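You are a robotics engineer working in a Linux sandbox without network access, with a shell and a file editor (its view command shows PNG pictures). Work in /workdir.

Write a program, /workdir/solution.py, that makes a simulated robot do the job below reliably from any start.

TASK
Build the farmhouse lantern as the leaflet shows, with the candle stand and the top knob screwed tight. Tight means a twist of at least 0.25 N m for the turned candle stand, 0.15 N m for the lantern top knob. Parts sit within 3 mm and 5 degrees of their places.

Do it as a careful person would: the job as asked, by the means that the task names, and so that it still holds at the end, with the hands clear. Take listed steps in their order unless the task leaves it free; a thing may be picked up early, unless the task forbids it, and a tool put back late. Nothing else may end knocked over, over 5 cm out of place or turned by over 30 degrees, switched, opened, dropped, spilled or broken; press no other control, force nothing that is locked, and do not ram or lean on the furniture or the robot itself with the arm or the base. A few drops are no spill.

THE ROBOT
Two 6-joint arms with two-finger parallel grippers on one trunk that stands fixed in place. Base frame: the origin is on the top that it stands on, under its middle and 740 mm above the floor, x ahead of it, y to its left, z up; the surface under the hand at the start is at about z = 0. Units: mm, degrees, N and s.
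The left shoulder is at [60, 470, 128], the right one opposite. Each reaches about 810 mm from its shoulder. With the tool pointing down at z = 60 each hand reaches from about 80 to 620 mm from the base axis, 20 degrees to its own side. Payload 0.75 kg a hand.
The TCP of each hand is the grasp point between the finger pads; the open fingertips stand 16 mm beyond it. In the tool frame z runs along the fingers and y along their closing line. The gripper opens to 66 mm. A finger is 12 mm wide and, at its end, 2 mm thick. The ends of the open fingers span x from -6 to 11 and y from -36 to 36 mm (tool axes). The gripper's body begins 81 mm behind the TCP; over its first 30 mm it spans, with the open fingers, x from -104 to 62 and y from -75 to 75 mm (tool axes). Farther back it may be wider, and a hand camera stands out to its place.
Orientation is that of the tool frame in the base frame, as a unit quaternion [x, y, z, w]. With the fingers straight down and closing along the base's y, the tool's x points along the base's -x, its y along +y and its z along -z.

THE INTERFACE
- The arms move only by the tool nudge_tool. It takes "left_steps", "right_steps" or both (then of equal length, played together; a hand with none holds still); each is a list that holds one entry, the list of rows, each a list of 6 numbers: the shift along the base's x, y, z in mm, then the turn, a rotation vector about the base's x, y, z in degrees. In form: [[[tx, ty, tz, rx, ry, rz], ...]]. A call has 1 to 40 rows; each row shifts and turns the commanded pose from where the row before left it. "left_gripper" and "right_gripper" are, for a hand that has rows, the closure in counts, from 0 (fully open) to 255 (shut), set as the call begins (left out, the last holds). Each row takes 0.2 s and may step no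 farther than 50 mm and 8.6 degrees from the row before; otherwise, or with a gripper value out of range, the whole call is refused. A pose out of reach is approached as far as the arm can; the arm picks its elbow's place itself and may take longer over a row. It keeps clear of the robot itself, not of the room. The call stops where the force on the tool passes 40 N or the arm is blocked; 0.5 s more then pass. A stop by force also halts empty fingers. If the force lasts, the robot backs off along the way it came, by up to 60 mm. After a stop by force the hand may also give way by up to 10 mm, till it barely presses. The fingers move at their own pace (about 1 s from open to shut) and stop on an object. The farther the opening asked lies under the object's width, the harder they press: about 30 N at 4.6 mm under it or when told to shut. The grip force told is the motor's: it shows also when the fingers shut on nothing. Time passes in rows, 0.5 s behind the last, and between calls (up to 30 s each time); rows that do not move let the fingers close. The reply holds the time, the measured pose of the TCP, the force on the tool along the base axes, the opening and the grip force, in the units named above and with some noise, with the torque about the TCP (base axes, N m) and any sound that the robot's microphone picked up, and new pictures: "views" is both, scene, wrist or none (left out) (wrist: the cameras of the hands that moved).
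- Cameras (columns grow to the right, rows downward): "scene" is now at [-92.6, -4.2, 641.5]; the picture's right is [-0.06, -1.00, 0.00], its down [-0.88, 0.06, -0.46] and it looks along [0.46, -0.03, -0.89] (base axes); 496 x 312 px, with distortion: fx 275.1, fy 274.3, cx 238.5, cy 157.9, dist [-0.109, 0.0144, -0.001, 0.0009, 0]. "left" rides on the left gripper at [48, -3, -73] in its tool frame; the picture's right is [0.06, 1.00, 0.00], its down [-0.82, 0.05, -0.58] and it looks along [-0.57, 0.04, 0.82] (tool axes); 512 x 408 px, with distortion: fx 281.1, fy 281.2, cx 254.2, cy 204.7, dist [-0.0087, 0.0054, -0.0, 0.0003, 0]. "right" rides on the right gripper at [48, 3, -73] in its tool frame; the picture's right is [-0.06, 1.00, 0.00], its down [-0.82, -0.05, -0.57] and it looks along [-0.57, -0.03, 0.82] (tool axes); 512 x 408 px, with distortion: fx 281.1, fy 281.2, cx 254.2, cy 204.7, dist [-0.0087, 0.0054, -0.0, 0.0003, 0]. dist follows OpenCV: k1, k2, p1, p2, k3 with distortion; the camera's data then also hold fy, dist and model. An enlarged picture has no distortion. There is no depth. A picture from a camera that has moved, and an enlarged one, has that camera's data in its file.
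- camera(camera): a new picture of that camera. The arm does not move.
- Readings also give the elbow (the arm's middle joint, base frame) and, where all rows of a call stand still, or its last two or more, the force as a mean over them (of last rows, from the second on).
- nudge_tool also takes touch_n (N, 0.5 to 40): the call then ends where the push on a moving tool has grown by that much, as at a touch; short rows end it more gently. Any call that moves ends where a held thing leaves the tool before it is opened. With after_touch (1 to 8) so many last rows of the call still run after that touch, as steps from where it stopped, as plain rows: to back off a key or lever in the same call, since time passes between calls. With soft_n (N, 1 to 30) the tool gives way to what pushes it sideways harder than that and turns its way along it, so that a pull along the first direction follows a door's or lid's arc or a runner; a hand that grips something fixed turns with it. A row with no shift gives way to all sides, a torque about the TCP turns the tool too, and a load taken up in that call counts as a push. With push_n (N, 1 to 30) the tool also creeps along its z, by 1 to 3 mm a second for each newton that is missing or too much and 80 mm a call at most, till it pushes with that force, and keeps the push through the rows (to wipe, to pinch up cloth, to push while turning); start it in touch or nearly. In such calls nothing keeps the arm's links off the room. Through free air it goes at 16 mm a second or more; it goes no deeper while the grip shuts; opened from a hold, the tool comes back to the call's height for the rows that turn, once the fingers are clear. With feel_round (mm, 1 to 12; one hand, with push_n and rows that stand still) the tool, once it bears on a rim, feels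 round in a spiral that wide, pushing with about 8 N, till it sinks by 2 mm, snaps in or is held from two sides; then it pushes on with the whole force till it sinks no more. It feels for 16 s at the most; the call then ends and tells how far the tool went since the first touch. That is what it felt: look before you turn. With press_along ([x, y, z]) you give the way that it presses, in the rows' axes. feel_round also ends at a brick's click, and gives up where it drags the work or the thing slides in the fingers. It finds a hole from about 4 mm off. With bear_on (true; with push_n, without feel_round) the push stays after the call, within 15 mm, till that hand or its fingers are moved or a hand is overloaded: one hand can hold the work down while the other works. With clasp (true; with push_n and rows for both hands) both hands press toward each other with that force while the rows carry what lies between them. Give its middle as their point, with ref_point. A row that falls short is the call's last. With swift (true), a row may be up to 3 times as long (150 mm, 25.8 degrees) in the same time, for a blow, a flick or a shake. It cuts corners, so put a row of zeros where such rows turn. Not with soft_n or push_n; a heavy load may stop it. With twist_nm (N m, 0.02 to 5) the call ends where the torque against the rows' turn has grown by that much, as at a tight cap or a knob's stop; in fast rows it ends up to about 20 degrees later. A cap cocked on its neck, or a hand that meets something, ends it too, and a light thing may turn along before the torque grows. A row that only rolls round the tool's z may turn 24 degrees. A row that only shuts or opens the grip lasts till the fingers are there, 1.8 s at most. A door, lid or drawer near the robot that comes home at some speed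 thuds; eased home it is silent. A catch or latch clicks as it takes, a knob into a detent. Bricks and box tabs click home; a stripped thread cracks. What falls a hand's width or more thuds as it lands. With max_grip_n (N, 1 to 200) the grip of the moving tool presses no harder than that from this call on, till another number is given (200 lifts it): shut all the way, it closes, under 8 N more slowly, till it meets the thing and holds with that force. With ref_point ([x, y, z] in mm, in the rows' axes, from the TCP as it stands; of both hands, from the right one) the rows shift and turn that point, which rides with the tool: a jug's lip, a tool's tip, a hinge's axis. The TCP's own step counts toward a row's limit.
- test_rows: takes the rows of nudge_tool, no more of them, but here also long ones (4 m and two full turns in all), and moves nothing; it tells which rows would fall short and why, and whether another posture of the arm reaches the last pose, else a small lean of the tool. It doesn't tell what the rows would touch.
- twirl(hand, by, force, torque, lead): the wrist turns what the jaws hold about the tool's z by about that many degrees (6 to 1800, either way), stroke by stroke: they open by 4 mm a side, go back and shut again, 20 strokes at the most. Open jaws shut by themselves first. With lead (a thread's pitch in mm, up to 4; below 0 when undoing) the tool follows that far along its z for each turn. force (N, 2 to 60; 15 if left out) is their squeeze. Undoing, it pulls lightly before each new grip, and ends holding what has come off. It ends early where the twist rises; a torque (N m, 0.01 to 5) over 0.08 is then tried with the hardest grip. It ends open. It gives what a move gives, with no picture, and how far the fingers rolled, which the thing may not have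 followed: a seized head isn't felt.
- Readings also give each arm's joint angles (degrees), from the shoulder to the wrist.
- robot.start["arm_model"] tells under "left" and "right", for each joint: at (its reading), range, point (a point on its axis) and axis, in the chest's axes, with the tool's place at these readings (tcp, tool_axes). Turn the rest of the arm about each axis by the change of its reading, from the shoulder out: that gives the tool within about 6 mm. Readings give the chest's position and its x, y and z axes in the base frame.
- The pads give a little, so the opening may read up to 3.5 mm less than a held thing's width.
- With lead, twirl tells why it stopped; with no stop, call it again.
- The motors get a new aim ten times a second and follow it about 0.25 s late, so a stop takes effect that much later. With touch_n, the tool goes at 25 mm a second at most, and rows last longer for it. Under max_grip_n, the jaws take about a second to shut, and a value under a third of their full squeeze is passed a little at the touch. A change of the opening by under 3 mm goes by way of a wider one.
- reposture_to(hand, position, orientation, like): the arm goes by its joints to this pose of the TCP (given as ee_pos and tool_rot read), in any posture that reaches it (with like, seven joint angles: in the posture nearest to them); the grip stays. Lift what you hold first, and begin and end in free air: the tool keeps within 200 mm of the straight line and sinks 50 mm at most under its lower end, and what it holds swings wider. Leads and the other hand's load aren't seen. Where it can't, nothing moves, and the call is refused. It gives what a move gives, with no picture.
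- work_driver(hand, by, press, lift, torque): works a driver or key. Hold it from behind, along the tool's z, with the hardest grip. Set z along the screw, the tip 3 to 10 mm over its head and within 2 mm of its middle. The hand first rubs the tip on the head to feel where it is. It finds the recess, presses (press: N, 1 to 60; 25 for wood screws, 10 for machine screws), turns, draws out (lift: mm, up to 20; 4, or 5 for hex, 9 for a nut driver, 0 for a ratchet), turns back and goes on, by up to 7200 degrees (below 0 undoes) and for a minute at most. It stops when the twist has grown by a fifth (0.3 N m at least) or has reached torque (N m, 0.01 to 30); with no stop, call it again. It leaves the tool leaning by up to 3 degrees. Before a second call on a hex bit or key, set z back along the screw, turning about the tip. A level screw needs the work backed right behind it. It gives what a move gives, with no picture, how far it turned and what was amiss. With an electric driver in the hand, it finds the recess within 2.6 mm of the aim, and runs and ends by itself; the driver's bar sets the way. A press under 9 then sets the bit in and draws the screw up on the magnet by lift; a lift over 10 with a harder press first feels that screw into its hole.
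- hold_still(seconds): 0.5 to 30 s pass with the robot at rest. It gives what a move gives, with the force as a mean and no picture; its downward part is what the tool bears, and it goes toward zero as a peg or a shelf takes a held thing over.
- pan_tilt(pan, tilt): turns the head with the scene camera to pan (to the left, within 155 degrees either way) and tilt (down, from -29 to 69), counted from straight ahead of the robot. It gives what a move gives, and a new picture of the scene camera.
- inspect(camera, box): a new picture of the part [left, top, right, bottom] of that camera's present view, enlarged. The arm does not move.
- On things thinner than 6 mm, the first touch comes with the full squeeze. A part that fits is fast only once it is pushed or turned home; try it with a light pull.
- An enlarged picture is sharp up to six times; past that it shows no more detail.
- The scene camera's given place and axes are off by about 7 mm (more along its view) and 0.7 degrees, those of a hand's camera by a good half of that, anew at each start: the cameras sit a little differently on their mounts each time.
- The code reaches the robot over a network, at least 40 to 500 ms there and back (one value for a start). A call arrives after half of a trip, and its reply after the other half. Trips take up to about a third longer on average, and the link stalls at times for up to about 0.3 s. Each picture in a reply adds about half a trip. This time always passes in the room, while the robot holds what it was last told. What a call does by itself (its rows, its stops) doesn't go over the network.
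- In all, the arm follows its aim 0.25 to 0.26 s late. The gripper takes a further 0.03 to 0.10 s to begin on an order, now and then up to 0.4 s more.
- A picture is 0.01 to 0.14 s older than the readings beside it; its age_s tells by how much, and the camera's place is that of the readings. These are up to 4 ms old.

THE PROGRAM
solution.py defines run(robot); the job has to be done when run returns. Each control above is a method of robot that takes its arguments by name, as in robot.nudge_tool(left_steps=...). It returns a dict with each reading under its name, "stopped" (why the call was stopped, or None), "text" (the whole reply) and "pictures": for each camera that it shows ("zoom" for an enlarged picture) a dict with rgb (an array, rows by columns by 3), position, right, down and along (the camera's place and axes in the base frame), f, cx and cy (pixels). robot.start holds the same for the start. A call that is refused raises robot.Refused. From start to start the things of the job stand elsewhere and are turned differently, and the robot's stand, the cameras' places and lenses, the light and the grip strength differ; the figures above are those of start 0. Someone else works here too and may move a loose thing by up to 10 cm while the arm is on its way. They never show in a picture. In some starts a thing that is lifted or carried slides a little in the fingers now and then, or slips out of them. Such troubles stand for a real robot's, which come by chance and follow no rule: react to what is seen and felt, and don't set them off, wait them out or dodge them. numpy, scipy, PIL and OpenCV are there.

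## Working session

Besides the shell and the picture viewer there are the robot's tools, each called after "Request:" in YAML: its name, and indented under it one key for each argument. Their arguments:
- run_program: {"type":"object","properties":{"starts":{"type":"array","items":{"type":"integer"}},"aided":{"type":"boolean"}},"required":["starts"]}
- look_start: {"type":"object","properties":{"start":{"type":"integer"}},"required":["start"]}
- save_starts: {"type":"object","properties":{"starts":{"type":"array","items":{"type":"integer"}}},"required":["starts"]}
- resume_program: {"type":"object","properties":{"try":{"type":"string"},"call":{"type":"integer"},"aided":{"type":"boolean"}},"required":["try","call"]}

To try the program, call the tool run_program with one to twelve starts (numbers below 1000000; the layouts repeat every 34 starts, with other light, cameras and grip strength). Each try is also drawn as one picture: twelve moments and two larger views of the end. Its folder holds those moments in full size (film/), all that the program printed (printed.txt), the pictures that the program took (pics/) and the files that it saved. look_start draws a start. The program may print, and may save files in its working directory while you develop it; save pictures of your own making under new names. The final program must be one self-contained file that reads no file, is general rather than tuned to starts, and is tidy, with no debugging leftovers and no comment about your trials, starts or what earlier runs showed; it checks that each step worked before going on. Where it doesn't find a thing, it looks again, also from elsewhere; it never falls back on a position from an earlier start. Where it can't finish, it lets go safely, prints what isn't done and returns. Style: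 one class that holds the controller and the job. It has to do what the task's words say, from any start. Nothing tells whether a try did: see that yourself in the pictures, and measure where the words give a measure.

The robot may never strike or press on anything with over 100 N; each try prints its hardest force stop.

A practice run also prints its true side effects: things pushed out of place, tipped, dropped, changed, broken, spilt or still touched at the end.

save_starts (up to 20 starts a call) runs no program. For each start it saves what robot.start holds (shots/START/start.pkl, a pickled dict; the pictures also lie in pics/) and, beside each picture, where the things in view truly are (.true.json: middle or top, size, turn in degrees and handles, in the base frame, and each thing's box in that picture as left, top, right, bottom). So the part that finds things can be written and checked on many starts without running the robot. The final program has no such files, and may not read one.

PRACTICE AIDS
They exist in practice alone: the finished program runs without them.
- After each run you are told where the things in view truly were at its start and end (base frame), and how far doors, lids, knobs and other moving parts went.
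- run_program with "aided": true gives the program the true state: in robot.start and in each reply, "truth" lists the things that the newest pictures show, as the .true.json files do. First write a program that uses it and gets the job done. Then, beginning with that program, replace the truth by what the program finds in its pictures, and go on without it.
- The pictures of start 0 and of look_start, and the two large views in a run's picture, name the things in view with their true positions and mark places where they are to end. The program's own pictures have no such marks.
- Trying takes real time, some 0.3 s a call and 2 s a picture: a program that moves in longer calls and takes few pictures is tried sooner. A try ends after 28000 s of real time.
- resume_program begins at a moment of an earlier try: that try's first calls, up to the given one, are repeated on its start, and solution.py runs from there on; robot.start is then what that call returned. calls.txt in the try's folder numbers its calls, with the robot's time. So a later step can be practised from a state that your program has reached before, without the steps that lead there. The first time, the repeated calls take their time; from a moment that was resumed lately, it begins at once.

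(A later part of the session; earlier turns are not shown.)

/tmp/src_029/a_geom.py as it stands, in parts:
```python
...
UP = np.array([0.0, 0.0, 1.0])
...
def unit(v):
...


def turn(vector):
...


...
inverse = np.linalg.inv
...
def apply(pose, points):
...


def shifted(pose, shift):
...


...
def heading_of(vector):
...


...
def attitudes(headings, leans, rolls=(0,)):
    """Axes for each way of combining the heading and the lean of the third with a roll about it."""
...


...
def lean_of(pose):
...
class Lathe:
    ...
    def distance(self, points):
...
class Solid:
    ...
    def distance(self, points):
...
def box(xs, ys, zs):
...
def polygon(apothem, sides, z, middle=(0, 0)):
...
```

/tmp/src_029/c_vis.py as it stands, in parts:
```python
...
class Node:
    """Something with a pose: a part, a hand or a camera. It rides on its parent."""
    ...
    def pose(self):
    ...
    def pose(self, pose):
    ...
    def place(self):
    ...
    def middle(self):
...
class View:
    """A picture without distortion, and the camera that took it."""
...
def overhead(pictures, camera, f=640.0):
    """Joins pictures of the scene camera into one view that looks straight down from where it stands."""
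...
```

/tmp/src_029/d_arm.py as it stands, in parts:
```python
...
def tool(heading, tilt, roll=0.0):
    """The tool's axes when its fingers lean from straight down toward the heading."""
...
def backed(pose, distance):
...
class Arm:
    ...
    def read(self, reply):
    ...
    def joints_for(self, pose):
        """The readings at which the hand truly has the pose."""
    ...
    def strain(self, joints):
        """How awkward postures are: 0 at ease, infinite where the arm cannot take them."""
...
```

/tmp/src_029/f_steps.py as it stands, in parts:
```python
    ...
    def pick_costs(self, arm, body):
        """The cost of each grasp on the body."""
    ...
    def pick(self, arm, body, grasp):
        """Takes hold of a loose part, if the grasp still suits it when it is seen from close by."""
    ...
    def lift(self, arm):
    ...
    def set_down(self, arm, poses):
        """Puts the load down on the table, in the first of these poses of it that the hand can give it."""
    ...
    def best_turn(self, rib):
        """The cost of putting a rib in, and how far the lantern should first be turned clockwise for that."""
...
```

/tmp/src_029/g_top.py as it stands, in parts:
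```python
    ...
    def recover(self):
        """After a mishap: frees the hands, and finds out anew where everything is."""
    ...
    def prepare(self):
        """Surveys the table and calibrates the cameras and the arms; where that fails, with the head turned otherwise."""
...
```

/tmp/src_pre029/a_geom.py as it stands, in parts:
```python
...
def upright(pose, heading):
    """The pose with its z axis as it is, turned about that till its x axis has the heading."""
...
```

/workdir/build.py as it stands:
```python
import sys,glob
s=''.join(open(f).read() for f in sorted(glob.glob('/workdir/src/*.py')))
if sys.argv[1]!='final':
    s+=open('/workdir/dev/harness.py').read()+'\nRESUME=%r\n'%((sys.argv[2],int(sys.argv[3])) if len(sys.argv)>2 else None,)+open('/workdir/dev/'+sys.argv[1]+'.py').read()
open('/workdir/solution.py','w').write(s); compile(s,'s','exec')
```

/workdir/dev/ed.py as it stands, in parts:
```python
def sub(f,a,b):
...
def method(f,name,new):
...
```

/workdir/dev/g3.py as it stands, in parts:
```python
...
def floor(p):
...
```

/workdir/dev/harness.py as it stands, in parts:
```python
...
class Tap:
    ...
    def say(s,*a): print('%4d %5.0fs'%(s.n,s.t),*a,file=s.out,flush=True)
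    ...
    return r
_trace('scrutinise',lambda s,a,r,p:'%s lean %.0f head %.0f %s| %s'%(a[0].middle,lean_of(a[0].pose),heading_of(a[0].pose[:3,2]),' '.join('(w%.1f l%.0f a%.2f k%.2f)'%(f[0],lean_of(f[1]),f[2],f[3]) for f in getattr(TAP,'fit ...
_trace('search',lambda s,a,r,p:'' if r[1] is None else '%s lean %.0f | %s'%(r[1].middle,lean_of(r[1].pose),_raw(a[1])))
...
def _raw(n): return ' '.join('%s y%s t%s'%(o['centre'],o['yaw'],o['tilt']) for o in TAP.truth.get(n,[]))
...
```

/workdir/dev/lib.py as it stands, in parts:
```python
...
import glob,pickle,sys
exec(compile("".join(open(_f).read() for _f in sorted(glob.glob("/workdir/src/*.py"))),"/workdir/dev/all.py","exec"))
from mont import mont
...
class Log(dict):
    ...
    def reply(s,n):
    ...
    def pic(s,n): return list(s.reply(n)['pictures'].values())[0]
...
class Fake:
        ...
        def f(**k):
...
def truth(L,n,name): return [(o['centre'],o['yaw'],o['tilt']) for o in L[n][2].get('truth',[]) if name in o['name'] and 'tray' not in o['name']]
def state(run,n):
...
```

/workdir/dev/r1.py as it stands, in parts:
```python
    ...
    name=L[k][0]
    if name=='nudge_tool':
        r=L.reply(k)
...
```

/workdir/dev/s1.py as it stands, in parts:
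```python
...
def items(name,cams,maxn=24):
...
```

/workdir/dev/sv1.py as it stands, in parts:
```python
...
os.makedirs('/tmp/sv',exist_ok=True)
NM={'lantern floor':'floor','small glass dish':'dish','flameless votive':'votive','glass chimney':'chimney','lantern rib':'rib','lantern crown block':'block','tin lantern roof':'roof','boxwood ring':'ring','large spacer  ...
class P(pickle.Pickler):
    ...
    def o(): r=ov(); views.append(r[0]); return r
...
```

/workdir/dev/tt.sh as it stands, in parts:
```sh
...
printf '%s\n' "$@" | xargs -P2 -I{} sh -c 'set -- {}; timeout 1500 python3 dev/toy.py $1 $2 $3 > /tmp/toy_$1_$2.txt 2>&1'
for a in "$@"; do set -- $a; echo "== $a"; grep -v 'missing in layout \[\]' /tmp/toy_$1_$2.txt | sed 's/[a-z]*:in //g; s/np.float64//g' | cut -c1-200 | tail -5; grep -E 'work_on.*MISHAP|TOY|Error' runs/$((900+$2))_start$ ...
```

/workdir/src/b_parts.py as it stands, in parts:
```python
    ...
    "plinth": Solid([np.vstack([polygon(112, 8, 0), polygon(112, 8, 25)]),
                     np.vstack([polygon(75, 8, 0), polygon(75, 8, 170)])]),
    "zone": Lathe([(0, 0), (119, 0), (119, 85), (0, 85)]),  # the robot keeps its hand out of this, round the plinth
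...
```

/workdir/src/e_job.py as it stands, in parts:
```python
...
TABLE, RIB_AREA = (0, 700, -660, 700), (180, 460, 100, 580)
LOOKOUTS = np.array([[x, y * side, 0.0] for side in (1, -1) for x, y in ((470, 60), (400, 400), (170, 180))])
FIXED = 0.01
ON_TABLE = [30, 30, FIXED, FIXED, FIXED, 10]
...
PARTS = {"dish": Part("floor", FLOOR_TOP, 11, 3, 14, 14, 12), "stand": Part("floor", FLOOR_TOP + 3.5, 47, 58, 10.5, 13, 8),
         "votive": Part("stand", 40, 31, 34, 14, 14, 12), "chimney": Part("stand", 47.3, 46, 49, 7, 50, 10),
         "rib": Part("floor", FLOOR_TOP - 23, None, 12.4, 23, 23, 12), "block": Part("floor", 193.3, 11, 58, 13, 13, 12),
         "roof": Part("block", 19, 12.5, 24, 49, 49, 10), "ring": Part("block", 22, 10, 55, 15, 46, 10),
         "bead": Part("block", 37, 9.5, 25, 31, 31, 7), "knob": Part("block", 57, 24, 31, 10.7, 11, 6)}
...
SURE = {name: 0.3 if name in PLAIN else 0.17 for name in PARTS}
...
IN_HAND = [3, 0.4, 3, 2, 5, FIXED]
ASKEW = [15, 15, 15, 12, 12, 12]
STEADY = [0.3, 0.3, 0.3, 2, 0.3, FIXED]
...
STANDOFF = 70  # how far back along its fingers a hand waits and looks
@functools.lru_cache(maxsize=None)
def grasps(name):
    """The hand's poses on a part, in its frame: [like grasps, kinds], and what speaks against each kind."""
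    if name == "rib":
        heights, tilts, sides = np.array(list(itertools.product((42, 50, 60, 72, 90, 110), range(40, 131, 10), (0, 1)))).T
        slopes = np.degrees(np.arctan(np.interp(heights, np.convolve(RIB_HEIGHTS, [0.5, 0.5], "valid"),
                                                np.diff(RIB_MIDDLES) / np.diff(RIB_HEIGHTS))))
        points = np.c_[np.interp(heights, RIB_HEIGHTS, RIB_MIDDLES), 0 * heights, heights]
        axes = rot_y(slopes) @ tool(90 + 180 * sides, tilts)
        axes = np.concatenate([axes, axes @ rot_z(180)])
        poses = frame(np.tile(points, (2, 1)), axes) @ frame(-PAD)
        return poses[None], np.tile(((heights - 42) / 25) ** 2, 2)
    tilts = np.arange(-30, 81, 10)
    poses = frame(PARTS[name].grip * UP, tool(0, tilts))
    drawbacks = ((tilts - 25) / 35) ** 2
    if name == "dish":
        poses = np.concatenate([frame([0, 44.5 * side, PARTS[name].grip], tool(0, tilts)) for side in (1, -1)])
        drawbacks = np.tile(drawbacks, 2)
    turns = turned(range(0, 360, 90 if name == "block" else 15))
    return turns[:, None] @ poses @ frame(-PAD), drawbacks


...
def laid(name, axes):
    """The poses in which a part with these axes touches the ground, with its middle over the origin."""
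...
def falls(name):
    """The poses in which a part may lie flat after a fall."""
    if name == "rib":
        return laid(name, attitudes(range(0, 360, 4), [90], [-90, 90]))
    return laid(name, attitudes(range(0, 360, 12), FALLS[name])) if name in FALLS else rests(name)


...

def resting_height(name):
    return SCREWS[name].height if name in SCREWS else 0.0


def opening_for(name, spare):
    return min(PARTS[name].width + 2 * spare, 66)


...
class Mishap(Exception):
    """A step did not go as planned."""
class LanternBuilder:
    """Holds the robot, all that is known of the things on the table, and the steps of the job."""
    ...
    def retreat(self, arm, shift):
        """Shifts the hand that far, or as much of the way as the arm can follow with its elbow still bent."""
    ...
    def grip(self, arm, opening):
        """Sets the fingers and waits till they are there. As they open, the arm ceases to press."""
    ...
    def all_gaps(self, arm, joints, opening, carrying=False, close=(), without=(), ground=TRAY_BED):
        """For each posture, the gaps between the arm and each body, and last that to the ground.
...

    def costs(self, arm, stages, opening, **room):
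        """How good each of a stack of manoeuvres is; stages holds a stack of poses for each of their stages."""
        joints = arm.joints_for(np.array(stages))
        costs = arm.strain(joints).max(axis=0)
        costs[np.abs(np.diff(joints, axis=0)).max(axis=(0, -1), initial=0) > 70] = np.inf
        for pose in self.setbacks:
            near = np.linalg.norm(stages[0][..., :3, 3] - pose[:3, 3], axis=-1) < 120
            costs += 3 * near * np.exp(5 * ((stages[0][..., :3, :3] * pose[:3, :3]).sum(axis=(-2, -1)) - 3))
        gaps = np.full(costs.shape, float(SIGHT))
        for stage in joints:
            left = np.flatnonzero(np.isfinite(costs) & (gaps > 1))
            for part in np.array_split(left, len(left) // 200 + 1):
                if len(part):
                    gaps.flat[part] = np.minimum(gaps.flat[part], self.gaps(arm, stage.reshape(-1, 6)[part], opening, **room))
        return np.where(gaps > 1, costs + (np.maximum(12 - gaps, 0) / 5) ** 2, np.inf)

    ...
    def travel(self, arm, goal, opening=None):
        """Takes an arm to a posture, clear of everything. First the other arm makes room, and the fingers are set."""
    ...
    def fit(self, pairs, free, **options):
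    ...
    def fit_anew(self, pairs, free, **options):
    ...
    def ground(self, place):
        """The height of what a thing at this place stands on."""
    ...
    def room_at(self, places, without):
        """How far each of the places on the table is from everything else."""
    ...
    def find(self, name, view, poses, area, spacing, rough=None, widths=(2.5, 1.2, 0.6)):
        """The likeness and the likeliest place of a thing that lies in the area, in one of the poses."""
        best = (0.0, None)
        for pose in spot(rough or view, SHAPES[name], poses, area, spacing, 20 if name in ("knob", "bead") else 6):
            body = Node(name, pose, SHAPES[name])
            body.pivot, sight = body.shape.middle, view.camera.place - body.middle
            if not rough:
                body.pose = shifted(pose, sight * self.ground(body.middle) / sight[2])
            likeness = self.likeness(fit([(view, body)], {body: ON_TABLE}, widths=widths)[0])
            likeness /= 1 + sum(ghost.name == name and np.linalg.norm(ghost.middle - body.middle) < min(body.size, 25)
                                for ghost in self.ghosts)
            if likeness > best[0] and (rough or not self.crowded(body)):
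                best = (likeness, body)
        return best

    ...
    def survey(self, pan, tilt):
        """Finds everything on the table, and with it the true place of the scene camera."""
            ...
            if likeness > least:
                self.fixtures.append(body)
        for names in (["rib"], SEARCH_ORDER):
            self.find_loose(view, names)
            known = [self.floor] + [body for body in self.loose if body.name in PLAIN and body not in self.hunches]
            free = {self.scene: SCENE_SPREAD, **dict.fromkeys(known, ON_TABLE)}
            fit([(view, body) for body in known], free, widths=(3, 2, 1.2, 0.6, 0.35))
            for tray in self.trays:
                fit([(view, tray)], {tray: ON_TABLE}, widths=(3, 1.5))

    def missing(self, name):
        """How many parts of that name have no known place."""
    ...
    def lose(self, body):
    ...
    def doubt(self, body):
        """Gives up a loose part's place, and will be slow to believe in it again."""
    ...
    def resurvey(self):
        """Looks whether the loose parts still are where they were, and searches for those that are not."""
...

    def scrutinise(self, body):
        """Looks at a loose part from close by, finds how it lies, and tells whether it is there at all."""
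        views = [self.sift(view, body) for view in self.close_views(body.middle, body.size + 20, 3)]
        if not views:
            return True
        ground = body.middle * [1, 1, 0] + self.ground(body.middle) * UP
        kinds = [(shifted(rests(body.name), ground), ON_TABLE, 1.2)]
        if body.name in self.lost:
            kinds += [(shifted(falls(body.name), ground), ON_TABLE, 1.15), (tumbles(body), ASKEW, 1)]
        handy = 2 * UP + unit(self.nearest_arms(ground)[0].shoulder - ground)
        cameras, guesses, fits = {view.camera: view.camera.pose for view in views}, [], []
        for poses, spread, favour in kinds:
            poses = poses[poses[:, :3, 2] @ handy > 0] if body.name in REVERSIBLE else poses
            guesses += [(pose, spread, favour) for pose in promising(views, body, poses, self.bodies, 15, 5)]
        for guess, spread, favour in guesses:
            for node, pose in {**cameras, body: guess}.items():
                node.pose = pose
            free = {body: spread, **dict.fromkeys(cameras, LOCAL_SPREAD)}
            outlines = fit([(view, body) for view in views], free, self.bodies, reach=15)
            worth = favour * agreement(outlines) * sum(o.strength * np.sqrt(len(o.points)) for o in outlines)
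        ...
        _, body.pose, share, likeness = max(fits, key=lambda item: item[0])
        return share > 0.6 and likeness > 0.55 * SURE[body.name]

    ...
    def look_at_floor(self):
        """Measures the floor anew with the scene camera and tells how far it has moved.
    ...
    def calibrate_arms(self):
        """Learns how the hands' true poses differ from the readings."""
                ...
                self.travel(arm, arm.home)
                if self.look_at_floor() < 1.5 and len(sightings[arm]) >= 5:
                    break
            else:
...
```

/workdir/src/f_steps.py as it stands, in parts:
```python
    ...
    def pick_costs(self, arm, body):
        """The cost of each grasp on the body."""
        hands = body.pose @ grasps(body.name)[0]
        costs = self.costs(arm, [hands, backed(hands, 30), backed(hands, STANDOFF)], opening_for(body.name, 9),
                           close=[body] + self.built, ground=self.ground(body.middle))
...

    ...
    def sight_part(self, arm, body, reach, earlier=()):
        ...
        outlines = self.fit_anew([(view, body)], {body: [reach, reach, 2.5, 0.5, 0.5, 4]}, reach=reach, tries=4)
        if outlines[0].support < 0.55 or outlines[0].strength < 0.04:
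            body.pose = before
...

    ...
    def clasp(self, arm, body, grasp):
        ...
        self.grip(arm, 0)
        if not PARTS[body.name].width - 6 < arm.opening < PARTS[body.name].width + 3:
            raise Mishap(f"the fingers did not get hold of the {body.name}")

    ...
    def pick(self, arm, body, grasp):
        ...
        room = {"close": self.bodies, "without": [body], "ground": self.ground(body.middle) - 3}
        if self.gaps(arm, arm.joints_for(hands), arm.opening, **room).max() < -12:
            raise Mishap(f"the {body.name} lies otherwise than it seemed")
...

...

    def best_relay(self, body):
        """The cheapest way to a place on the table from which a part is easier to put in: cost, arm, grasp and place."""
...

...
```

View /workdir/pics/m.png

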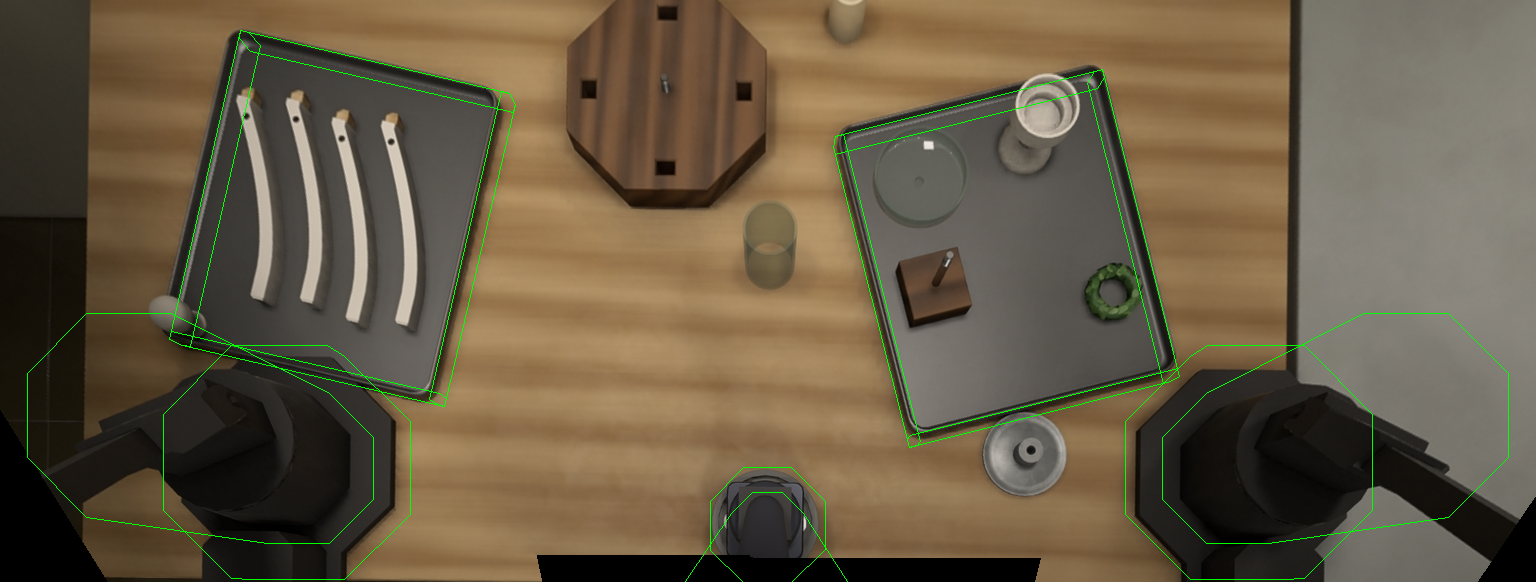

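```bash
cd /workdir; cat > /tmp/e1.py <<'E'
import sys; sys.path.insert(0,'/workdir/dev')
from ed import *
sub('b','''                     np.vstack([polygon(75, 8, 0), polygon(75, 8, 170)])]),''','''                     np.vstack([polygon(75, 8, 0), polygon(75, 8, 85), polygon(58, 8, 170)])]),''')
sub('e','''((470, 60), (400, 400), (170, 180))''','''((470, 60), (400, 400), (170, 180), (240, 560))''')
sub('e','''ASKEW = [15, 15, 15, 12, 12, 12]''','''FALLEN, ASKEW = [30, 30, 1, 2, 2, 10], [15, 15, 15, 12, 12, 12]''')
sub('e','''def grasps(name):
    """The hand's poses on a part, in its frame: [like grasps, kinds], and what speaks against each kind."""''',
'''def grasps(name, by_flanks=False):
    """The hand's poses on a part, in its frame: [like grasps, kinds], and what speaks against each kind."""''')
sub('e','''tool(90 + 180 * sides, tilts)''','''tool(90 * (not by_flanks) + 180 * sides, tilts)''')
sub('e','''np.tile(((heights - 42) / 25) ** 2, 2)''','''np.tile(((heights - (90 if by_flanks else 42)) / 25) ** 2, 2)''')
sub('e','''        return laid(name, attitudes(range(0, 360, 4), [90], [-90, 90]))
''','''        lies = (90, -90), (90, 90), (73, 180), (110, 0)  # on either flank, as an arch and as a rocker
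        return laid(name, np.concatenate([attitudes(range(0, 360, 4), [lean], [roll]) for lean, roll in lies]))
''')
sub('e','''    """The poses in which a part may lie flat after a fall."""''','''    """The poses in which a part may come to rest on level ground after a fall."""''')
sub('e','''def resting_height(name):''','''def on_edge(body):
    """Whether it is a rib that lies with its flanks upright."""
    return body.name == "rib" and abs(body.pose[2, 1]) < 0.6 and abs(body.pose[2, 2]) < 0.7


def resting_height(name):''')
method('e','crowded','''
    def crowded(self, body, others):
        """Whether the body would stand where one of the others is."""
        points = apply(body.pose, body.shape.middle + (body.shape.cloud - body.shape.middle) * 0.5)
        points = np.vstack([points, points * [1, 1, 0] + (self.ground(body.middle) + 7) * UP])
        return any(other.shape.distance(apply(inverse(other.pose), points)).min() < -1 for other in others)
''')
sub('e','''        """The likeness and the likeliest place of a thing that lies in the area, in one of the poses."""
        best = (0.0, None)
''','''        """The likeness and the likeliest place of a thing that lies in the area, in one of the poses.

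        It may be close up to a tray's rim, and one that was lost may have fallen on low things."""
        low = [self.floor] + [other for other in self.loose if other.name == "rib"] if name in self.lost else []
        best, others = (0.0, None), [other for other in self.bodies if other not in low + self.trays]
''')
sub('e','''            if likeness > best[0] and (rough or not self.crowded(body)):
''','''            if not rough and name not in self.lost and self.crowded(body, self.trays):
                likeness *= 0.6
            if likeness > best[0] and (rough or not self.crowded(body, others)):
''')
sub('e','''(shifted(falls(body.name), ground), ON_TABLE, 1.15)''','''(shifted(falls(body.name), ground), FALLEN, 1.15)''')
sub('e','''        return share > 0.6 and likeness > 0.55 * SURE[body.name]''','''        return likeness > (0.55 * SURE[body.name] if share > 0.6 else 0.3)''')
sub('f','''        hands = body.pose @ grasps(body.name)[0]
''','''        hands = body.pose @ grasps(body.name, on_edge(body))[0]
''')
sub('f','''outlines[0].support < 0.55 or''','''outlines[0].support < (0.42 if on_edge(body) else 0.55) or''')
sub('f','''PARTS[body.name].width + 3:''','''PARTS[body.name].width + 3 + 3.6 * on_edge(body):''')
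sub('f','''    def best_relay(self, body):''','''    def lay_flat(self, rib):
        """Takes a rib that lies on edge by its flanks, and sets it down nearby, leaning so far that it settles on one."""
        hands, drawbacks = grasps(rib.name, True)
        costs = np.array([self.pick_costs(arm, rib)[0] + drawbacks for arm in self.arms])
        if not np.isfinite(costs).any():
            self.doubt(rib)
            raise Mishap("no hand can take the rib as it lies")
        side, kind = np.unravel_index(costs.argmin(), costs.shape)
        self.pick(self.arms[side], rib, hands[0, kind])
        axes, places = rib.pose[:3, :3], rib.middle * [1, 1, 0] + box(range(-60, 61, 30), range(-60, 61, 30), [0])
        leaning = laid(rib.name, np.array([turn(angle * unit(axes[:, 2] * [1, 1, 0])) @ axes for angle in (-50, 50)]))
        poses = [shifted(pose, place + self.ground(place) * UP) for place in places for pose in leaning]
        poses.sort(key=lambda pose: 0.1 * np.linalg.norm(pose[:3, 3] - rib.place)
                   - min(self.room_at(apply(pose, rib.shape.cloud), [rib]).min(), 35))
        self.lift(self.arms[side])
        self.set_down(self.arms[side], poses)
        self.lose(rib)
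        self.recover()

    def best_relay(self, body):''')
sub('g','''        self.look_at_floor()
        cost, angle = self.best_turn(body)''','''        if on_edge(body):
            return self.lay_flat(body)
        self.look_at_floor()
        cost, angle = self.best_turn(body)''')
E
python3 /tmp/e1.py; grep -n "crowded" src/*.py; grep -n "def tool" -B1 -A6 src/*.py
cat > /tmp/k2.py <<'E'
import sys; sys.path.insert(0,'/workdir/dev')
from lib import *
run=sys.argv[1]
L=Log(run); f=Fake(L,1); f.start=L.reply(0); b=LanternBuilder(f); b.survey(0,58)
T={o['name']:o for n in range(15) for o in L[n][2].get('truth',[])}
print([(x.name,x.middle.round()) for x in b.loose+b.trays],[x.name for x in b.hunches],[n for n in PARTS if b.missing(n)]); print([(k,o['centre']) for k,o in T.items() if 'tray' in k or 'floor' in k or 'knob' in k],b.floor.place)
E
python3 /tmp/k2.py 029_19
```

```text
src/e_job.py:400:    def crowded(self, body, others):
src/e_job.py:425:            if not rough and name not in self.lost and self.crowded(body, self.trays):
src/e_job.py:427:            if likeness > best[0] and (rough or not self.crowded(body, others)):
src/d_arm.py-8-
src/d_arm.py:9:def tool(heading, tilt, roll=0.0):
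src/d_arm.py-10-    """The tool's axes when its fingers lean from straight down toward the heading."""
src/d_arm.py-11-    return rot_z(heading) @ rot_y(180 - np.asarray(tilt)) @ rot_z(roll)
src/d_arm.py-12-
src/d_arm.py-13-
src/d_arm.py-14-def backed(pose, distance):
src/d_arm.py-15-    return pose @ frame([0, 0, -distance])
[('rib', array([307., 404.,  12.])), ('rib', array([304., 356.,  12.])), ('rib', array([326., 448.,  12.])), ('rib', array([329., 496.,  12.])), ('stand', array([ 379., -254.,   31.])), ('roof', array([  76., -255.,    9.])), ('block', array([ 236., -161.,   13.])), ('votive', array([505., -77.,  29.])), ('dish', array([ 345., -149.,   12.])), ('chimney', array([266.,  -1.,  31.])), ('ring', array([ 233., -338.,   11.])), ('knob', array([203., 567.,  24.])), ('bead', array([ 602., -214.,   10.])), ('tray', array([306., 420.,   7.])), ('tray', array([ 267., -234.,    7.]))] ['knob'] []
[('lantern floor', [414.0, 99.0, 22.0]), ('lantern top knob', [192.0, 566.0, 24.0]), ('lantern parts tray', [276.0, -233.0, 7.0]), ('lantern rib tray', [302.0, 429.0, 7.0])] [417.57  97.5    0.  ]
```

```bash
cd /workdir; cat > /tmp/k3.py <<'E'
import sys; sys.path.insert(0,'/workdir/dev')
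from lib import *
N={'lantern floor':'floor','lantern rib':'rib','tin lantern roof':'roof','turned candle stand':'stand','flameless votive':'votive','small glass dish':'dish'}
for run in sys.argv[1:]:
    L=Log(run); f=Fake(L,1); f.start=L.reply(0); b=LanternBuilder(f); b.survey(0,58)
    T=[o for o in L[2][2].get('truth',[])]+[o for n in range(3,15) for o in L[n][2].get('truth',[])]
    A,B=[],[]
    for x in b.loose+[b.floor]:
        c=[np.array(o['centre'][:2]) for o in T if N.get(o['name'])==x.name]
        if c: A.append(x.middle[:2]); B.append(min(c,key=lambda q:np.linalg.norm(q-x.middle[:2])))
    M=cv2.estimateAffinePartial2D(np.float32(A),np.float32(B))[0]
    v=overhead([L.pic(n) for n in range(1,15) if L[n][0]=='inspect'],b.scene); out=[]
    for t in b.trays:
        c=min([np.array(o['centre'][:2]) for o in T if 'tray' in o['name']],key=lambda q:np.linalg.norm(q-t.place[:2])); p=t.pose
        err=lambda:(M@np.r_[t.place[:2],1]-c).round()
        row=[err()]
        o=fit([(v,t)],{t:ON_TABLE},reach=14,widths=(2,1.2))[0]; row+=[err(),round(o.support,2)]; t.pose=p
        o=fit_anew([(v,t)],{t:ON_TABLE},scatter=(8,8,0,0,0,1))[0]; row+=[err(),round(o.support,2)]
        out.append(row)
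    print(run,out,flush=True)
E
(python3 /tmp/k3.py 029_19 029_17 029_18 029_20 029_49 > /tmp/a.txt &  python3 /tmp/k3.py 029_21 029_22 029_23 028_13 028_14 > /tmp/b.txt; wait); cat /tmp/a.txt /tmp/b.txt | sed 's/array//g; s/np.float64//g'
```

```text
029_19 [[([-6., -7.]), ([-6., -7.]), 0.75, ([-6., -7.]), 0.77], [([-9., -1.]), ([-3.,  1.]), 0.84, ([-5., 10.]), 0.66]]
029_17 [[([-4., -5.]), ([-5.,  1.]), 0.98, ([-2.,  4.]), 0.92], [([-7., 10.]), ([-8.,  2.]), 0.86, ([-0.,  9.]), 0.75]]
029_18 [[([-13.,   2.]), ([-13.,   2.]), 0.82, ([-5.,  2.]), 0.87], [([-8.,  3.]), ([-1.,  2.]), 0.95, ([-9., -5.]), 0.86]]
029_20 [[([-5., -7.]), ([-3.,  2.]), 0.94, ([-4.,  2.]), 0.92], [([-10.,  -0.]), ([-2.,  2.]), 0.92, ([-2., -0.]), 0.73]]
029_49 [[([-5.,  4.]), ([-5.,  4.]), 0.99, ([-5.,  4.]), 0.99], [([-10.,   3.]), ([-10.,   1.]), 0.76, ([-2.,  1.]), 0.84]]
029_21 [[([-6.,  2.]), ([-6.,  2.]), 0.96, ([-6.,  2.]), 0.94], [([-9.,  1.]), ([-2.,  1.]), 0.75, ([-2.,  1.]), 0.72]]
029_22 [[([-13.,  -5.]), ([-11.,   3.]), 0.88, ([-11.,   3.]), 0.87], [([  49., -591.]), ([  49., -591.]), 0.7, ([  57., -591.]), 0.85]]
029_23 [[([-12.,  -6.]), ([-5.,  1.]), 0.96, ([-8.,  3.]), 0.73], [([-9., -1.]), ([-9.,  3.]), 0.67, ([-2., -0.]), 0.84]]
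028_13 [[([-5.,  2.]), ([-5.,  2.]), 1.0, ([-5.,  2.]), 1.0], [([ -10., -632.]), ([ -10., -628.]), 0.66, ([ -10., -632.]), 0.8]]
028_14 [[([-12.,   2.]), ([-12.,   2.]), 0.83, ([-5.,  2.]), 0.92], [([  14., -630.]), ([  14., -627.]), 0.81, ([  14., -630.]), 0.88]]
```

```bash
cd /workdir; cat > /tmp/e2.py <<'E'
import sys; sys.path.insert(0,'/workdir/dev')
from ed import *
sub('e','''{tray: ON_TABLE}, widths=(3, 1.5))''','''{tray: ON_TABLE}, reach=14, widths=(2, 1.2))''')
E
python3 /tmp/e2.py
cat > dev/r2.py <<'E'
from lib import *
import time
run,n0,n=sys.argv[1],int(sys.argv[2]),int(sys.argv[3])
L=Log(run); b=state(run,n0); b.robot=Fake(L,n0+1); t=time.process_time()
old=list(b.loose); b.resurvey(); new=[x for x in b.hunches if x.name=='rib']
print(run,'found',[(x.middle.round(),round(lean_of(x.pose)),round(heading_of(x.pose[:3,2]))) for x in new],'%.0fs'%(time.process_time()-t),truth(L,n0+3,'rib'))
body=new[-1]; b2=state(run,n); 
def views(place,r,c):
    k=n; got=0
    while got<c:
        k+=1
        if L[k][0]=='nudge_tool':
            for a in b.arms: a.bias=np.zeros(6); a.read(L.reply(k))
        elif L[k][0]=='inspect':
            a=[a for a in b.arms if a.name==L[k][1]['camera']][0]; got+=1
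            yield View(L.pic(k),Node(a.name,a.camera.pose))
b.close_views=views
_max=max
def max(*a,**k):
    if sys._getframe(1).f_code.co_name=='scrutinise': print(' '.join('(w%.1f l%.0f a%.2f k%.2f)'%(f[0],lean_of(f[1]),f[2],f[3]) for f in sorted(a[0],key=lambda i:-i[0])[:5]))
    return _max(*a,**k)
t=time.process_time(); print(b.scrutinise(body),body.middle,lean_of(body.pose),heading_of(body.pose[:3,2]),on_edge(body),'%.0fs'%(time.process_time()-t))
for a in b.arms: a.aim=a.joints=a.home
print('pick costs',[b.pick_costs(a,body).min() for a in b.arms])
E
for s in 17 41 42; do grep -E " (resurvey|scrutinise rib)" runs/029_start$s/trace.txt | awk '{print $1,$3,$4,$7,$5}' | tr '\n' ';'; echo; done
```

```text
285 resurvey -> 14.9s] [12;482 resurvey -> 9.3s] [12;489 scrutinise rib [7 ->;497 scrutinise rib [6 ->;508 scrutinise rib [7 ->;516 scrutinise rib [6 ->;531 scrutinise rib [7 ->;560 resurvey -> 7.9s] [12;567 scrutinise rib [7 ->;573 scrutinise rib [6 ->;581 scrutinise rib [6 ->;591 scrutinise rib [6 ->;599 scrutinise rib [6 ->;613 scrutinise rib [7 ->;639 resurvey -> 11.7s] [12;646 scrutinise rib [7 ->;654 scrutinise rib [6 ->;660 scrutinise rib [6 ->;671 scrutinise rib [6 ->;678 scrutinise rib [7 ->;686 scrutinise rib [6 ->;710 resurvey -> 20.5s] [12;716 scrutinise rib [6 ->;724 scrutinise rib [6 ->;
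66 scrutinise rib [7 ->;210 resurvey -> 27.4s] [12;217 scrutinise rib [7 ->;250 resurvey -> 10.7s] [12;314 resurvey -> 3.5s] [12;370 resurvey -> 13.8s] [12;378 scrutinise rib [8 ->;388 scrutinise rib [7 ->;398 scrutinise rib [6 ->;407 scrutinise rib [7 ->;
82 resurvey -> 9.9s] [12;132 resurvey -> 10.2s] [12;176 resurvey -> 15.2s] [12;184 scrutinise rib [8 ->;211 resurvey -> 11.6s] [12;305 resurvey -> 4.0s] [12;353 resurvey -> 14.5s] [12;379 resurvey -> 15.0s] [12;386 scrutinise rib [7 ->;395 scrutinise rib [7 ->;406 scrutinise rib [6 ->;415 scrutinise rib [7 ->;425 scrutinise rib [7 ->;
```

```bash
cd /workdir/dev; (python3 r2.py 029_17 470 482; python3 r2.py 029_17 548 560;  python3 r2.py 029_41 358 370) > /tmp/a.txt 2>&1 & (python3 r2.py 029_42 164 176; python3 r2.py 029_42 367 379; python3 r2.py 029_17 627 639) > /tmp/b.txt 2>&1; wait; cat /tmp/a.txt /tmp/b.txt | sed 's/array//g; s/np.float64//g'
```

```text
029_17 found [(([296., 496.,  18.]), 73, 29)] 12s [([299.0, 515.0, 13.0], -79.0, 90), ([298.0, 487.0, 15.0], -113.0, 73), ([351.0, 42.0, 106.0], -124.0, 1), ([400.0, 117.0, 106.0], 56.0, 1)]
True [300.79 492.3   15.84] 72.62403594876194 25.039204695266783 True 9s
pick costs [(inf), (inf)]
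029_17 found [(([298., 524.,  12.]), 90, 10), (([294., 497.,  18.]), 73, 30)] 12s [([298.0, 517.0, 13.0], -80.0, 90), ([297.0, 487.0, 13.0], -151.0, 73), ([351.0, 42.0, 106.0], -124.0, 1), ([400.0, 117.0, 106.0], 56.0, 1)]
True [297.84 494.22  16.03] 72.88678607562936 28.348609666261172 True 9s
pick costs [(6.101995690128918), (inf)]
029_41 found [(([301., 244.,  12.]), 110, 3)] 11s [([370.0, 466.0, 13.0], -90.0, 90), ([378.0, 419.0, 13.0], -90.0, 90), ([302.0, 245.0, 16.0], -176.0, 110), ([363.0, 224.0, 9.0], 117.0, 90)]
True [299.51 243.36  10.82] 109.4442114071201 4.195631041626269 True 11s
pick costs [(inf), (inf)]
029_42 found [(([323., 232.,  18.]), 73, -7)] 12s [([313.0, 390.0, 13.0], -87.0, 90), ([324.0, 344.0, 13.0], -87.0, 90), ([318.0, 297.0, 13.0], -88.0, 90), ([327.0, 236.0, 13.0], 173.0, 73)]
True [322.75 231.05  16.61] 72.43031550303577 -5.8482759263712065 True 13s
pick costs [(0.0), (inf)]
029_42 found [(([328., 205.,  16.]), 110, -5)] 12s [([313.0, 390.0, 13.0], -87.0, 90), ([324.0, 344.0, 13.0], -87.0, 90), ([332.0, 209.0, 20.0], 175.0, 110), ([327.0, 235.0, 13.0], 174.0, 73)]
True [327.55 203.35  15.02] 109.90658180907204 -5.230301574947324 True 13s
pick costs [(3.194594298840731), (inf)]
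029_17 found [(([298., 524.,  12.]), 90, 10), (([295., 496.,  18.]), 73, 30)] 16s [([298.0, 517.0, 13.0], -80.0, 90), ([297.0, 487.0, 13.0], -151.0, 73), ([351.0, 42.0, 106.0], -124.0, 1), ([400.0, 117.0, 106.0], 56.0, 1)]
True [299.27 494.95  16.76] 72.94445764612742 29.1040169769647 True 9s
pick costs [(6.228792108668819), (inf)]
```

```bash
cd /workdir/dev; cat >> r2.py <<'E'
for x in b.loose:
    if x.name=='rib':
        h=x.pose@grasps('rib',on_edge(x))[0]
        print('   ',x.middle.round(),on_edge(x),[round(float(b.costs(b.left,[h,backed(h,30),backed(h,70)],12.4+2*s,close=[x]+b.built+c,ground=b.ground(x.middle)-g).min()),1) for s,c,g in((9,[],0),(5,[],0),(9,b.loose,0),(5,b.loose,0),(9,[],2))])
E
(python3 r2.py 029_17 470 482) > /tmp/a.txt 2>&1 & (python3 r2.py 029_41 358 370) > /tmp/b.txt 2>&1; wait; cat /tmp/a.txt /tmp/b.txt | sed 's/array//g; s/np.float64//g' | grep -v found
```

```text
True [300.79 492.3   15.84] 72.62403594876194 25.039204695266783 True 16s
pick costs [(inf), (inf)]
    [302. 517.  12.] False [inf, inf, inf, inf, inf]
    [301. 492.  16.] True [inf, 5.5, inf, 2.0, inf]
True [299.51 243.36  10.82] 109.4442114071201 4.195631041626269 True 15s
pick costs [(inf), (inf)]
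    [382. 415.  12.] False [0.0, 0.0, 0.0, 0.0, 0.0]
    [375. 463.  12.] False [0.0, 0.0, 0.0, 0.0, 0.0]
    [359. 227.   8.] False [inf, inf, inf, inf, inf]
    [300. 243.  11.] True [inf, inf, inf, inf, inf]
```

```bash
cd /workdir; cat > /tmp/e3.py <<'E'
import sys,re; sys.path.insert(0,'/workdir/dev')
from ed import *
sub('e','''def opening_for(name, spare):
    return min(PARTS[name].width + 2 * spare, 66)''','''def opening_for(body, spare):
    return min((16 if on_edge(body) else PARTS[body.name].width) + 2 * spare, 66)''')
for f in ('f_steps','g_top'):
    p='/workdir/src/%s.py'%f; s=open(p).read(); open(p,'w').write(s.replace('opening_for(body.name,','opening_for(body,'))
sub('f','''not PARTS[body.name].width - 6 < arm.opening < PARTS[body.name].width + 3 + 3.6 * on_edge(body):''','''not -6 < arm.opening - opening_for(body, 0) < 3:''')
method('f','pick_costs','''
    def pick_plan(self, arm, body):
        """The cost of each grasp on the body, and the opening to come with: a narrow one where there is no more room."""
        hands = body.pose @ grasps(body.name, on_edge(body))[0]
        for opening in (opening_for(body, 9), opening_for(body, 3.5)):
            costs = self.costs(arm, [hands, backed(hands, 30), backed(hands, STANDOFF)], opening,
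                               close=[body] + self.built, ground=self.ground(body.middle))
            if np.isfinite(costs).any():
                break
        return costs + arm.strain(arm.joints_for(shifted(hands, 30 * UP))) / 2, opening

    def pick_costs(self, arm, body):
        costs, opening = self.pick_plan(arm, body)
        return costs + 3 * (opening < opening_for(body, 9))
''')
sub('f','''backed(body.pose @ grasp, STANDOFF)), opening_for(body, 9))''','''backed(body.pose @ grasp, STANDOFF)), self.pick_plan(arm, body)[1])''')
E
python3 /tmp/e3.py; grep -n "opening_for" src/*.py dev/toy.py | cut -c1-150; cat >> dev/r2.py <<'E'
for x in b.loose:
    if x.name=='rib' and not np.isfinite(b.pick_costs(b.left,x)).any():
        h=(x.pose@grasps('rib',on_edge(x))[0])[0]; j=b.left.joints_for(h); ok=np.isfinite(b.left.strain(j))
        g=b.all_gaps(b.left,j[ok],opening_for(x,3.5),close=[x]+b.built,ground=b.ground(x.middle)); names=[y.name for y in b.bodies]+['zone','ground']
        for i in np.argsort(-g.min(1))[:3]: print(x.middle.round(),{n+str(k):v.round(1) for k,(n,v) in enumerate(zip(names,g[i])) if v<3})
print([(t.place,heading_of(t.pose[:3,0])) for t in b.trays],b.floor.place)
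E
cd dev; (python3 r2.py 029_17 470 482) > /tmp/a.txt 2>&1 & (python3 r2.py 029_41 358 370) > /tmp/b.txt 2>&1; wait; cat /tmp/a.txt /tmp/b.txt | sed 's/array//g; s/np.float64//g' | grep -v found
```

```text
src/e_job.py:125:def opening_for(body, spare):
src/f_steps.py:6:        for opening in (opening_for(body, 9), opening_for(body, 3.5)):
src/f_steps.py:15:        return costs + 3 * (opening < opening_for(body, 9))
src/f_steps.py:24:        costs = self.costs(arm, stages, opening_for(body, 5), close=self.built, without=[body], ground=0)
src/f_steps.py:76:        if not -6 < arm.opening - opening_for(body, 0) < 3:
src/f_steps.py:248:        self.grip(arm, opening_for(body, 5))
src/f_steps.py:323:            costs = self.costs(arm, [hands, backed(hands, 40), shifted(hands, 30 * UP)], opening_for(body, 5),
src/f_steps.py:389:        poses, opening = body.pose @ hands, opening_for(body, 9)
src/f_steps.py:413:            self.travel(arm, arm.joints_for(backed(body.pose @ grasp, 30)), opening_for(body, 9))
True [300.79 492.3   15.84] 72.62403594876194 25.039204695266783 True 13s
pick costs [(inf), (inf)]
    [302. 517.  12.] False [inf, inf, inf, inf, inf]
    [301. 492.  16.] True [inf, 5.5, inf, 2.0, inf]
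[302. 517.  12.] {'rib12': (-2.3)}
[302. 517.  12.] {'plinth1': (-1.3), 'rib12': (-2.7)}
[302. 517.  12.] {'rib12': (-3.1)}
[301. 492.  16.] {'rib6': (0.8)}
[301. 492.  16.] {'rib6': (0.8)}
[301. 492.  16.] {'rib6': (0.7)}
[(([308.8 , 440.61,   0.  ]), (9.612093631957901)), (([ 284.58, -221.39,    0.  ]), (-2.7780331731349643))] [372.66  84.25   0.  ]
True [299.51 243.36  10.82] 109.4442114071201 4.195631041626269 True 17s
pick costs [(inf), (inf)]
    [382. 415.  12.] False [0.0, 0.0, 0.0, 0.0, 0.0]
    [375. 463.  12.] False [0.0, 0.0, 0.0, 0.0, 0.0]
    [359. 227.   8.] False [inf, inf, inf, inf, inf]
    [300. 243.  11.] True [inf, inf, inf, inf, inf]
[300. 243.  11.] {'tray4': (-2.3)}
[300. 243.  11.] {'tray4': (-2.3)}
[300. 243.  11.] {'tray4': (-2.3)}
[(([367.71, 384.86,   0.  ]), (-0.8562294342568049)), (([ 348.98, -236.55,   -0.  ]), (-0.768738777436326))] [362.62 122.6    0.  ]
```

```bash
cd /workdir; cat > /tmp/e4.py <<'E'
import sys,re; sys.path.insert(0,'/workdir/dev')
from ed import *
sub('e','''    def costs(self, arm, stages, opening, **room):''','''    def costs(self, arm, stages, opening, least=1.0, **room):''')
sub('e','''np.isfinite(costs) & (gaps > 1))''','''np.isfinite(costs) & (gaps > least))''')
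sub('e','''np.where(gaps > 1, costs''','''np.where(gaps > least, costs''')
sub('f','''        """The cost of each grasp on the body, and the opening to come with: a narrow one where there is no more room."""''',
'''        """The cost of each grasp on the body, and the opening to come with.

        Where there is no more room, it is a narrow one, and the fingers may graze what lies beside the body."""''')
sub('f','''        for opening in (opening_for(body, 9), opening_for(body, 3.5)):
            costs = self.costs(arm, [hands, backed(hands, 30), backed(hands, STANDOFF)], opening,
''','''        for opening, least in ((opening_for(body, 9), 1), (opening_for(body, 3.5), -2.5)):
            costs = self.costs(arm, [hands, backed(hands, 30), backed(hands, STANDOFF)], opening, least,
''')
sub('f','''**room).max() < -12:''','''**room).max() < -20:''')
sub('f','''        return costs + 3 * (opening < opening_for(body, 9))''','''        return costs + 2 * (opening < opening_for(body, 9))''')
E
python3 /tmp/e4.py; cd dev; (python3 r2.py 029_17 470 482) > /tmp/a.txt 2>&1 & (python3 r2.py 029_41 358 370) > /tmp/b.txt 2>&1; wait; cat /tmp/a.txt /tmp/b.txt | grep "pick c"; cat tt.sh
```

```text
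pick costs [np.float64(7.936883446772698), np.float64(inf)]
pick costs [np.float64(10.189866785522865), np.float64(inf)]
#!/bin/bash
# tt.sh "layout seed slip" ... : toy runs, two at a time
cd /workdir
printf '%s\n' "$@" | xargs -P2 -I{} sh -c 'set -- {}; timeout 1500 python3 dev/toy.py $1 $2 $3 > /tmp/toy_$1_$2.txt 2>&1'
for a in "$@"; do set -- $a; echo "== $a"; grep -v 'missing in layout \[\]' /tmp/toy_$1_$2.txt | sed 's/[a-z]*:in //g; s/np.float64//g' | cut -c1-200 | tail -5; grep -E 'work_on.*MISHAP|TOY|Error' runs/$((900+$2))_start$1/trace.txt | sed -E 's/ +/ /g' | cut -c1-130 | head -${H:-14}; done
```

```bash
cd /workdir; cat > dev/x10.py <<'E'
def main(b):
    b.prepare(); done=0; arm=b.left
    for k in range(6):
        if time.time()-TAP.t0>520 or done>=2: break
        try:
            ribs=sorted([x for x in b.loose if x.name=='rib' and not on_edge(x)],key=lambda x:x.middle[1]); body=ribs[0]
            hands,dr=grasps('rib'); costs=b.pick_costs(arm,body)[0]; best=None
            lean,roll=((73,180),(110,0))[(k+int(b.floor.place[0]))%2]
            h=heading_of(body.pose[:3,2])
            for rise in (30,45,60,75,90):
                poses=shifted(laid('rib',attitudes([h,h-25,h+25],[lean],[roll])),body.middle*[1,1,0]+(4+rise)*UP)
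                H=poses[:,None]@hands[0]
                c=b.costs(arm,[H,backed(H,30)],22,without=[body])+costs+(dr-4)**2*.1
                if c.min()<9: i,j=np.unravel_index(c.argmin(),c.shape); best=(H[i,j],hands[0,j]); break
            TAP.say('EDGE plan',lean,rise,c.min())
            b.pick(arm,body,best[1]); b.lift(arm); b.travel(arm,arm.joints_for(best[0]))
            arm.load=None; b.grip(arm,50); b.lose(body); b.retreat(arm,60*UP)
        except Mishap as e: TAP.say('DROP failed',e)
        for attempt in range(3):
            try:
                b.recover(); TAP.say('LANDED',_raw('rib'))
                e=[x for x in b.loose if on_edge(x)]
                if e:
                    b.lay_flat(e[0]); done+=1; TAP.say('LAID',_raw('rib'),[on_edge(x) for x in b.loose if x.name=='rib'])
                break
            except Mishap as e: TAP.say('RETRY',e)
E
python3 build.py x10
```

```text
(no output)
```

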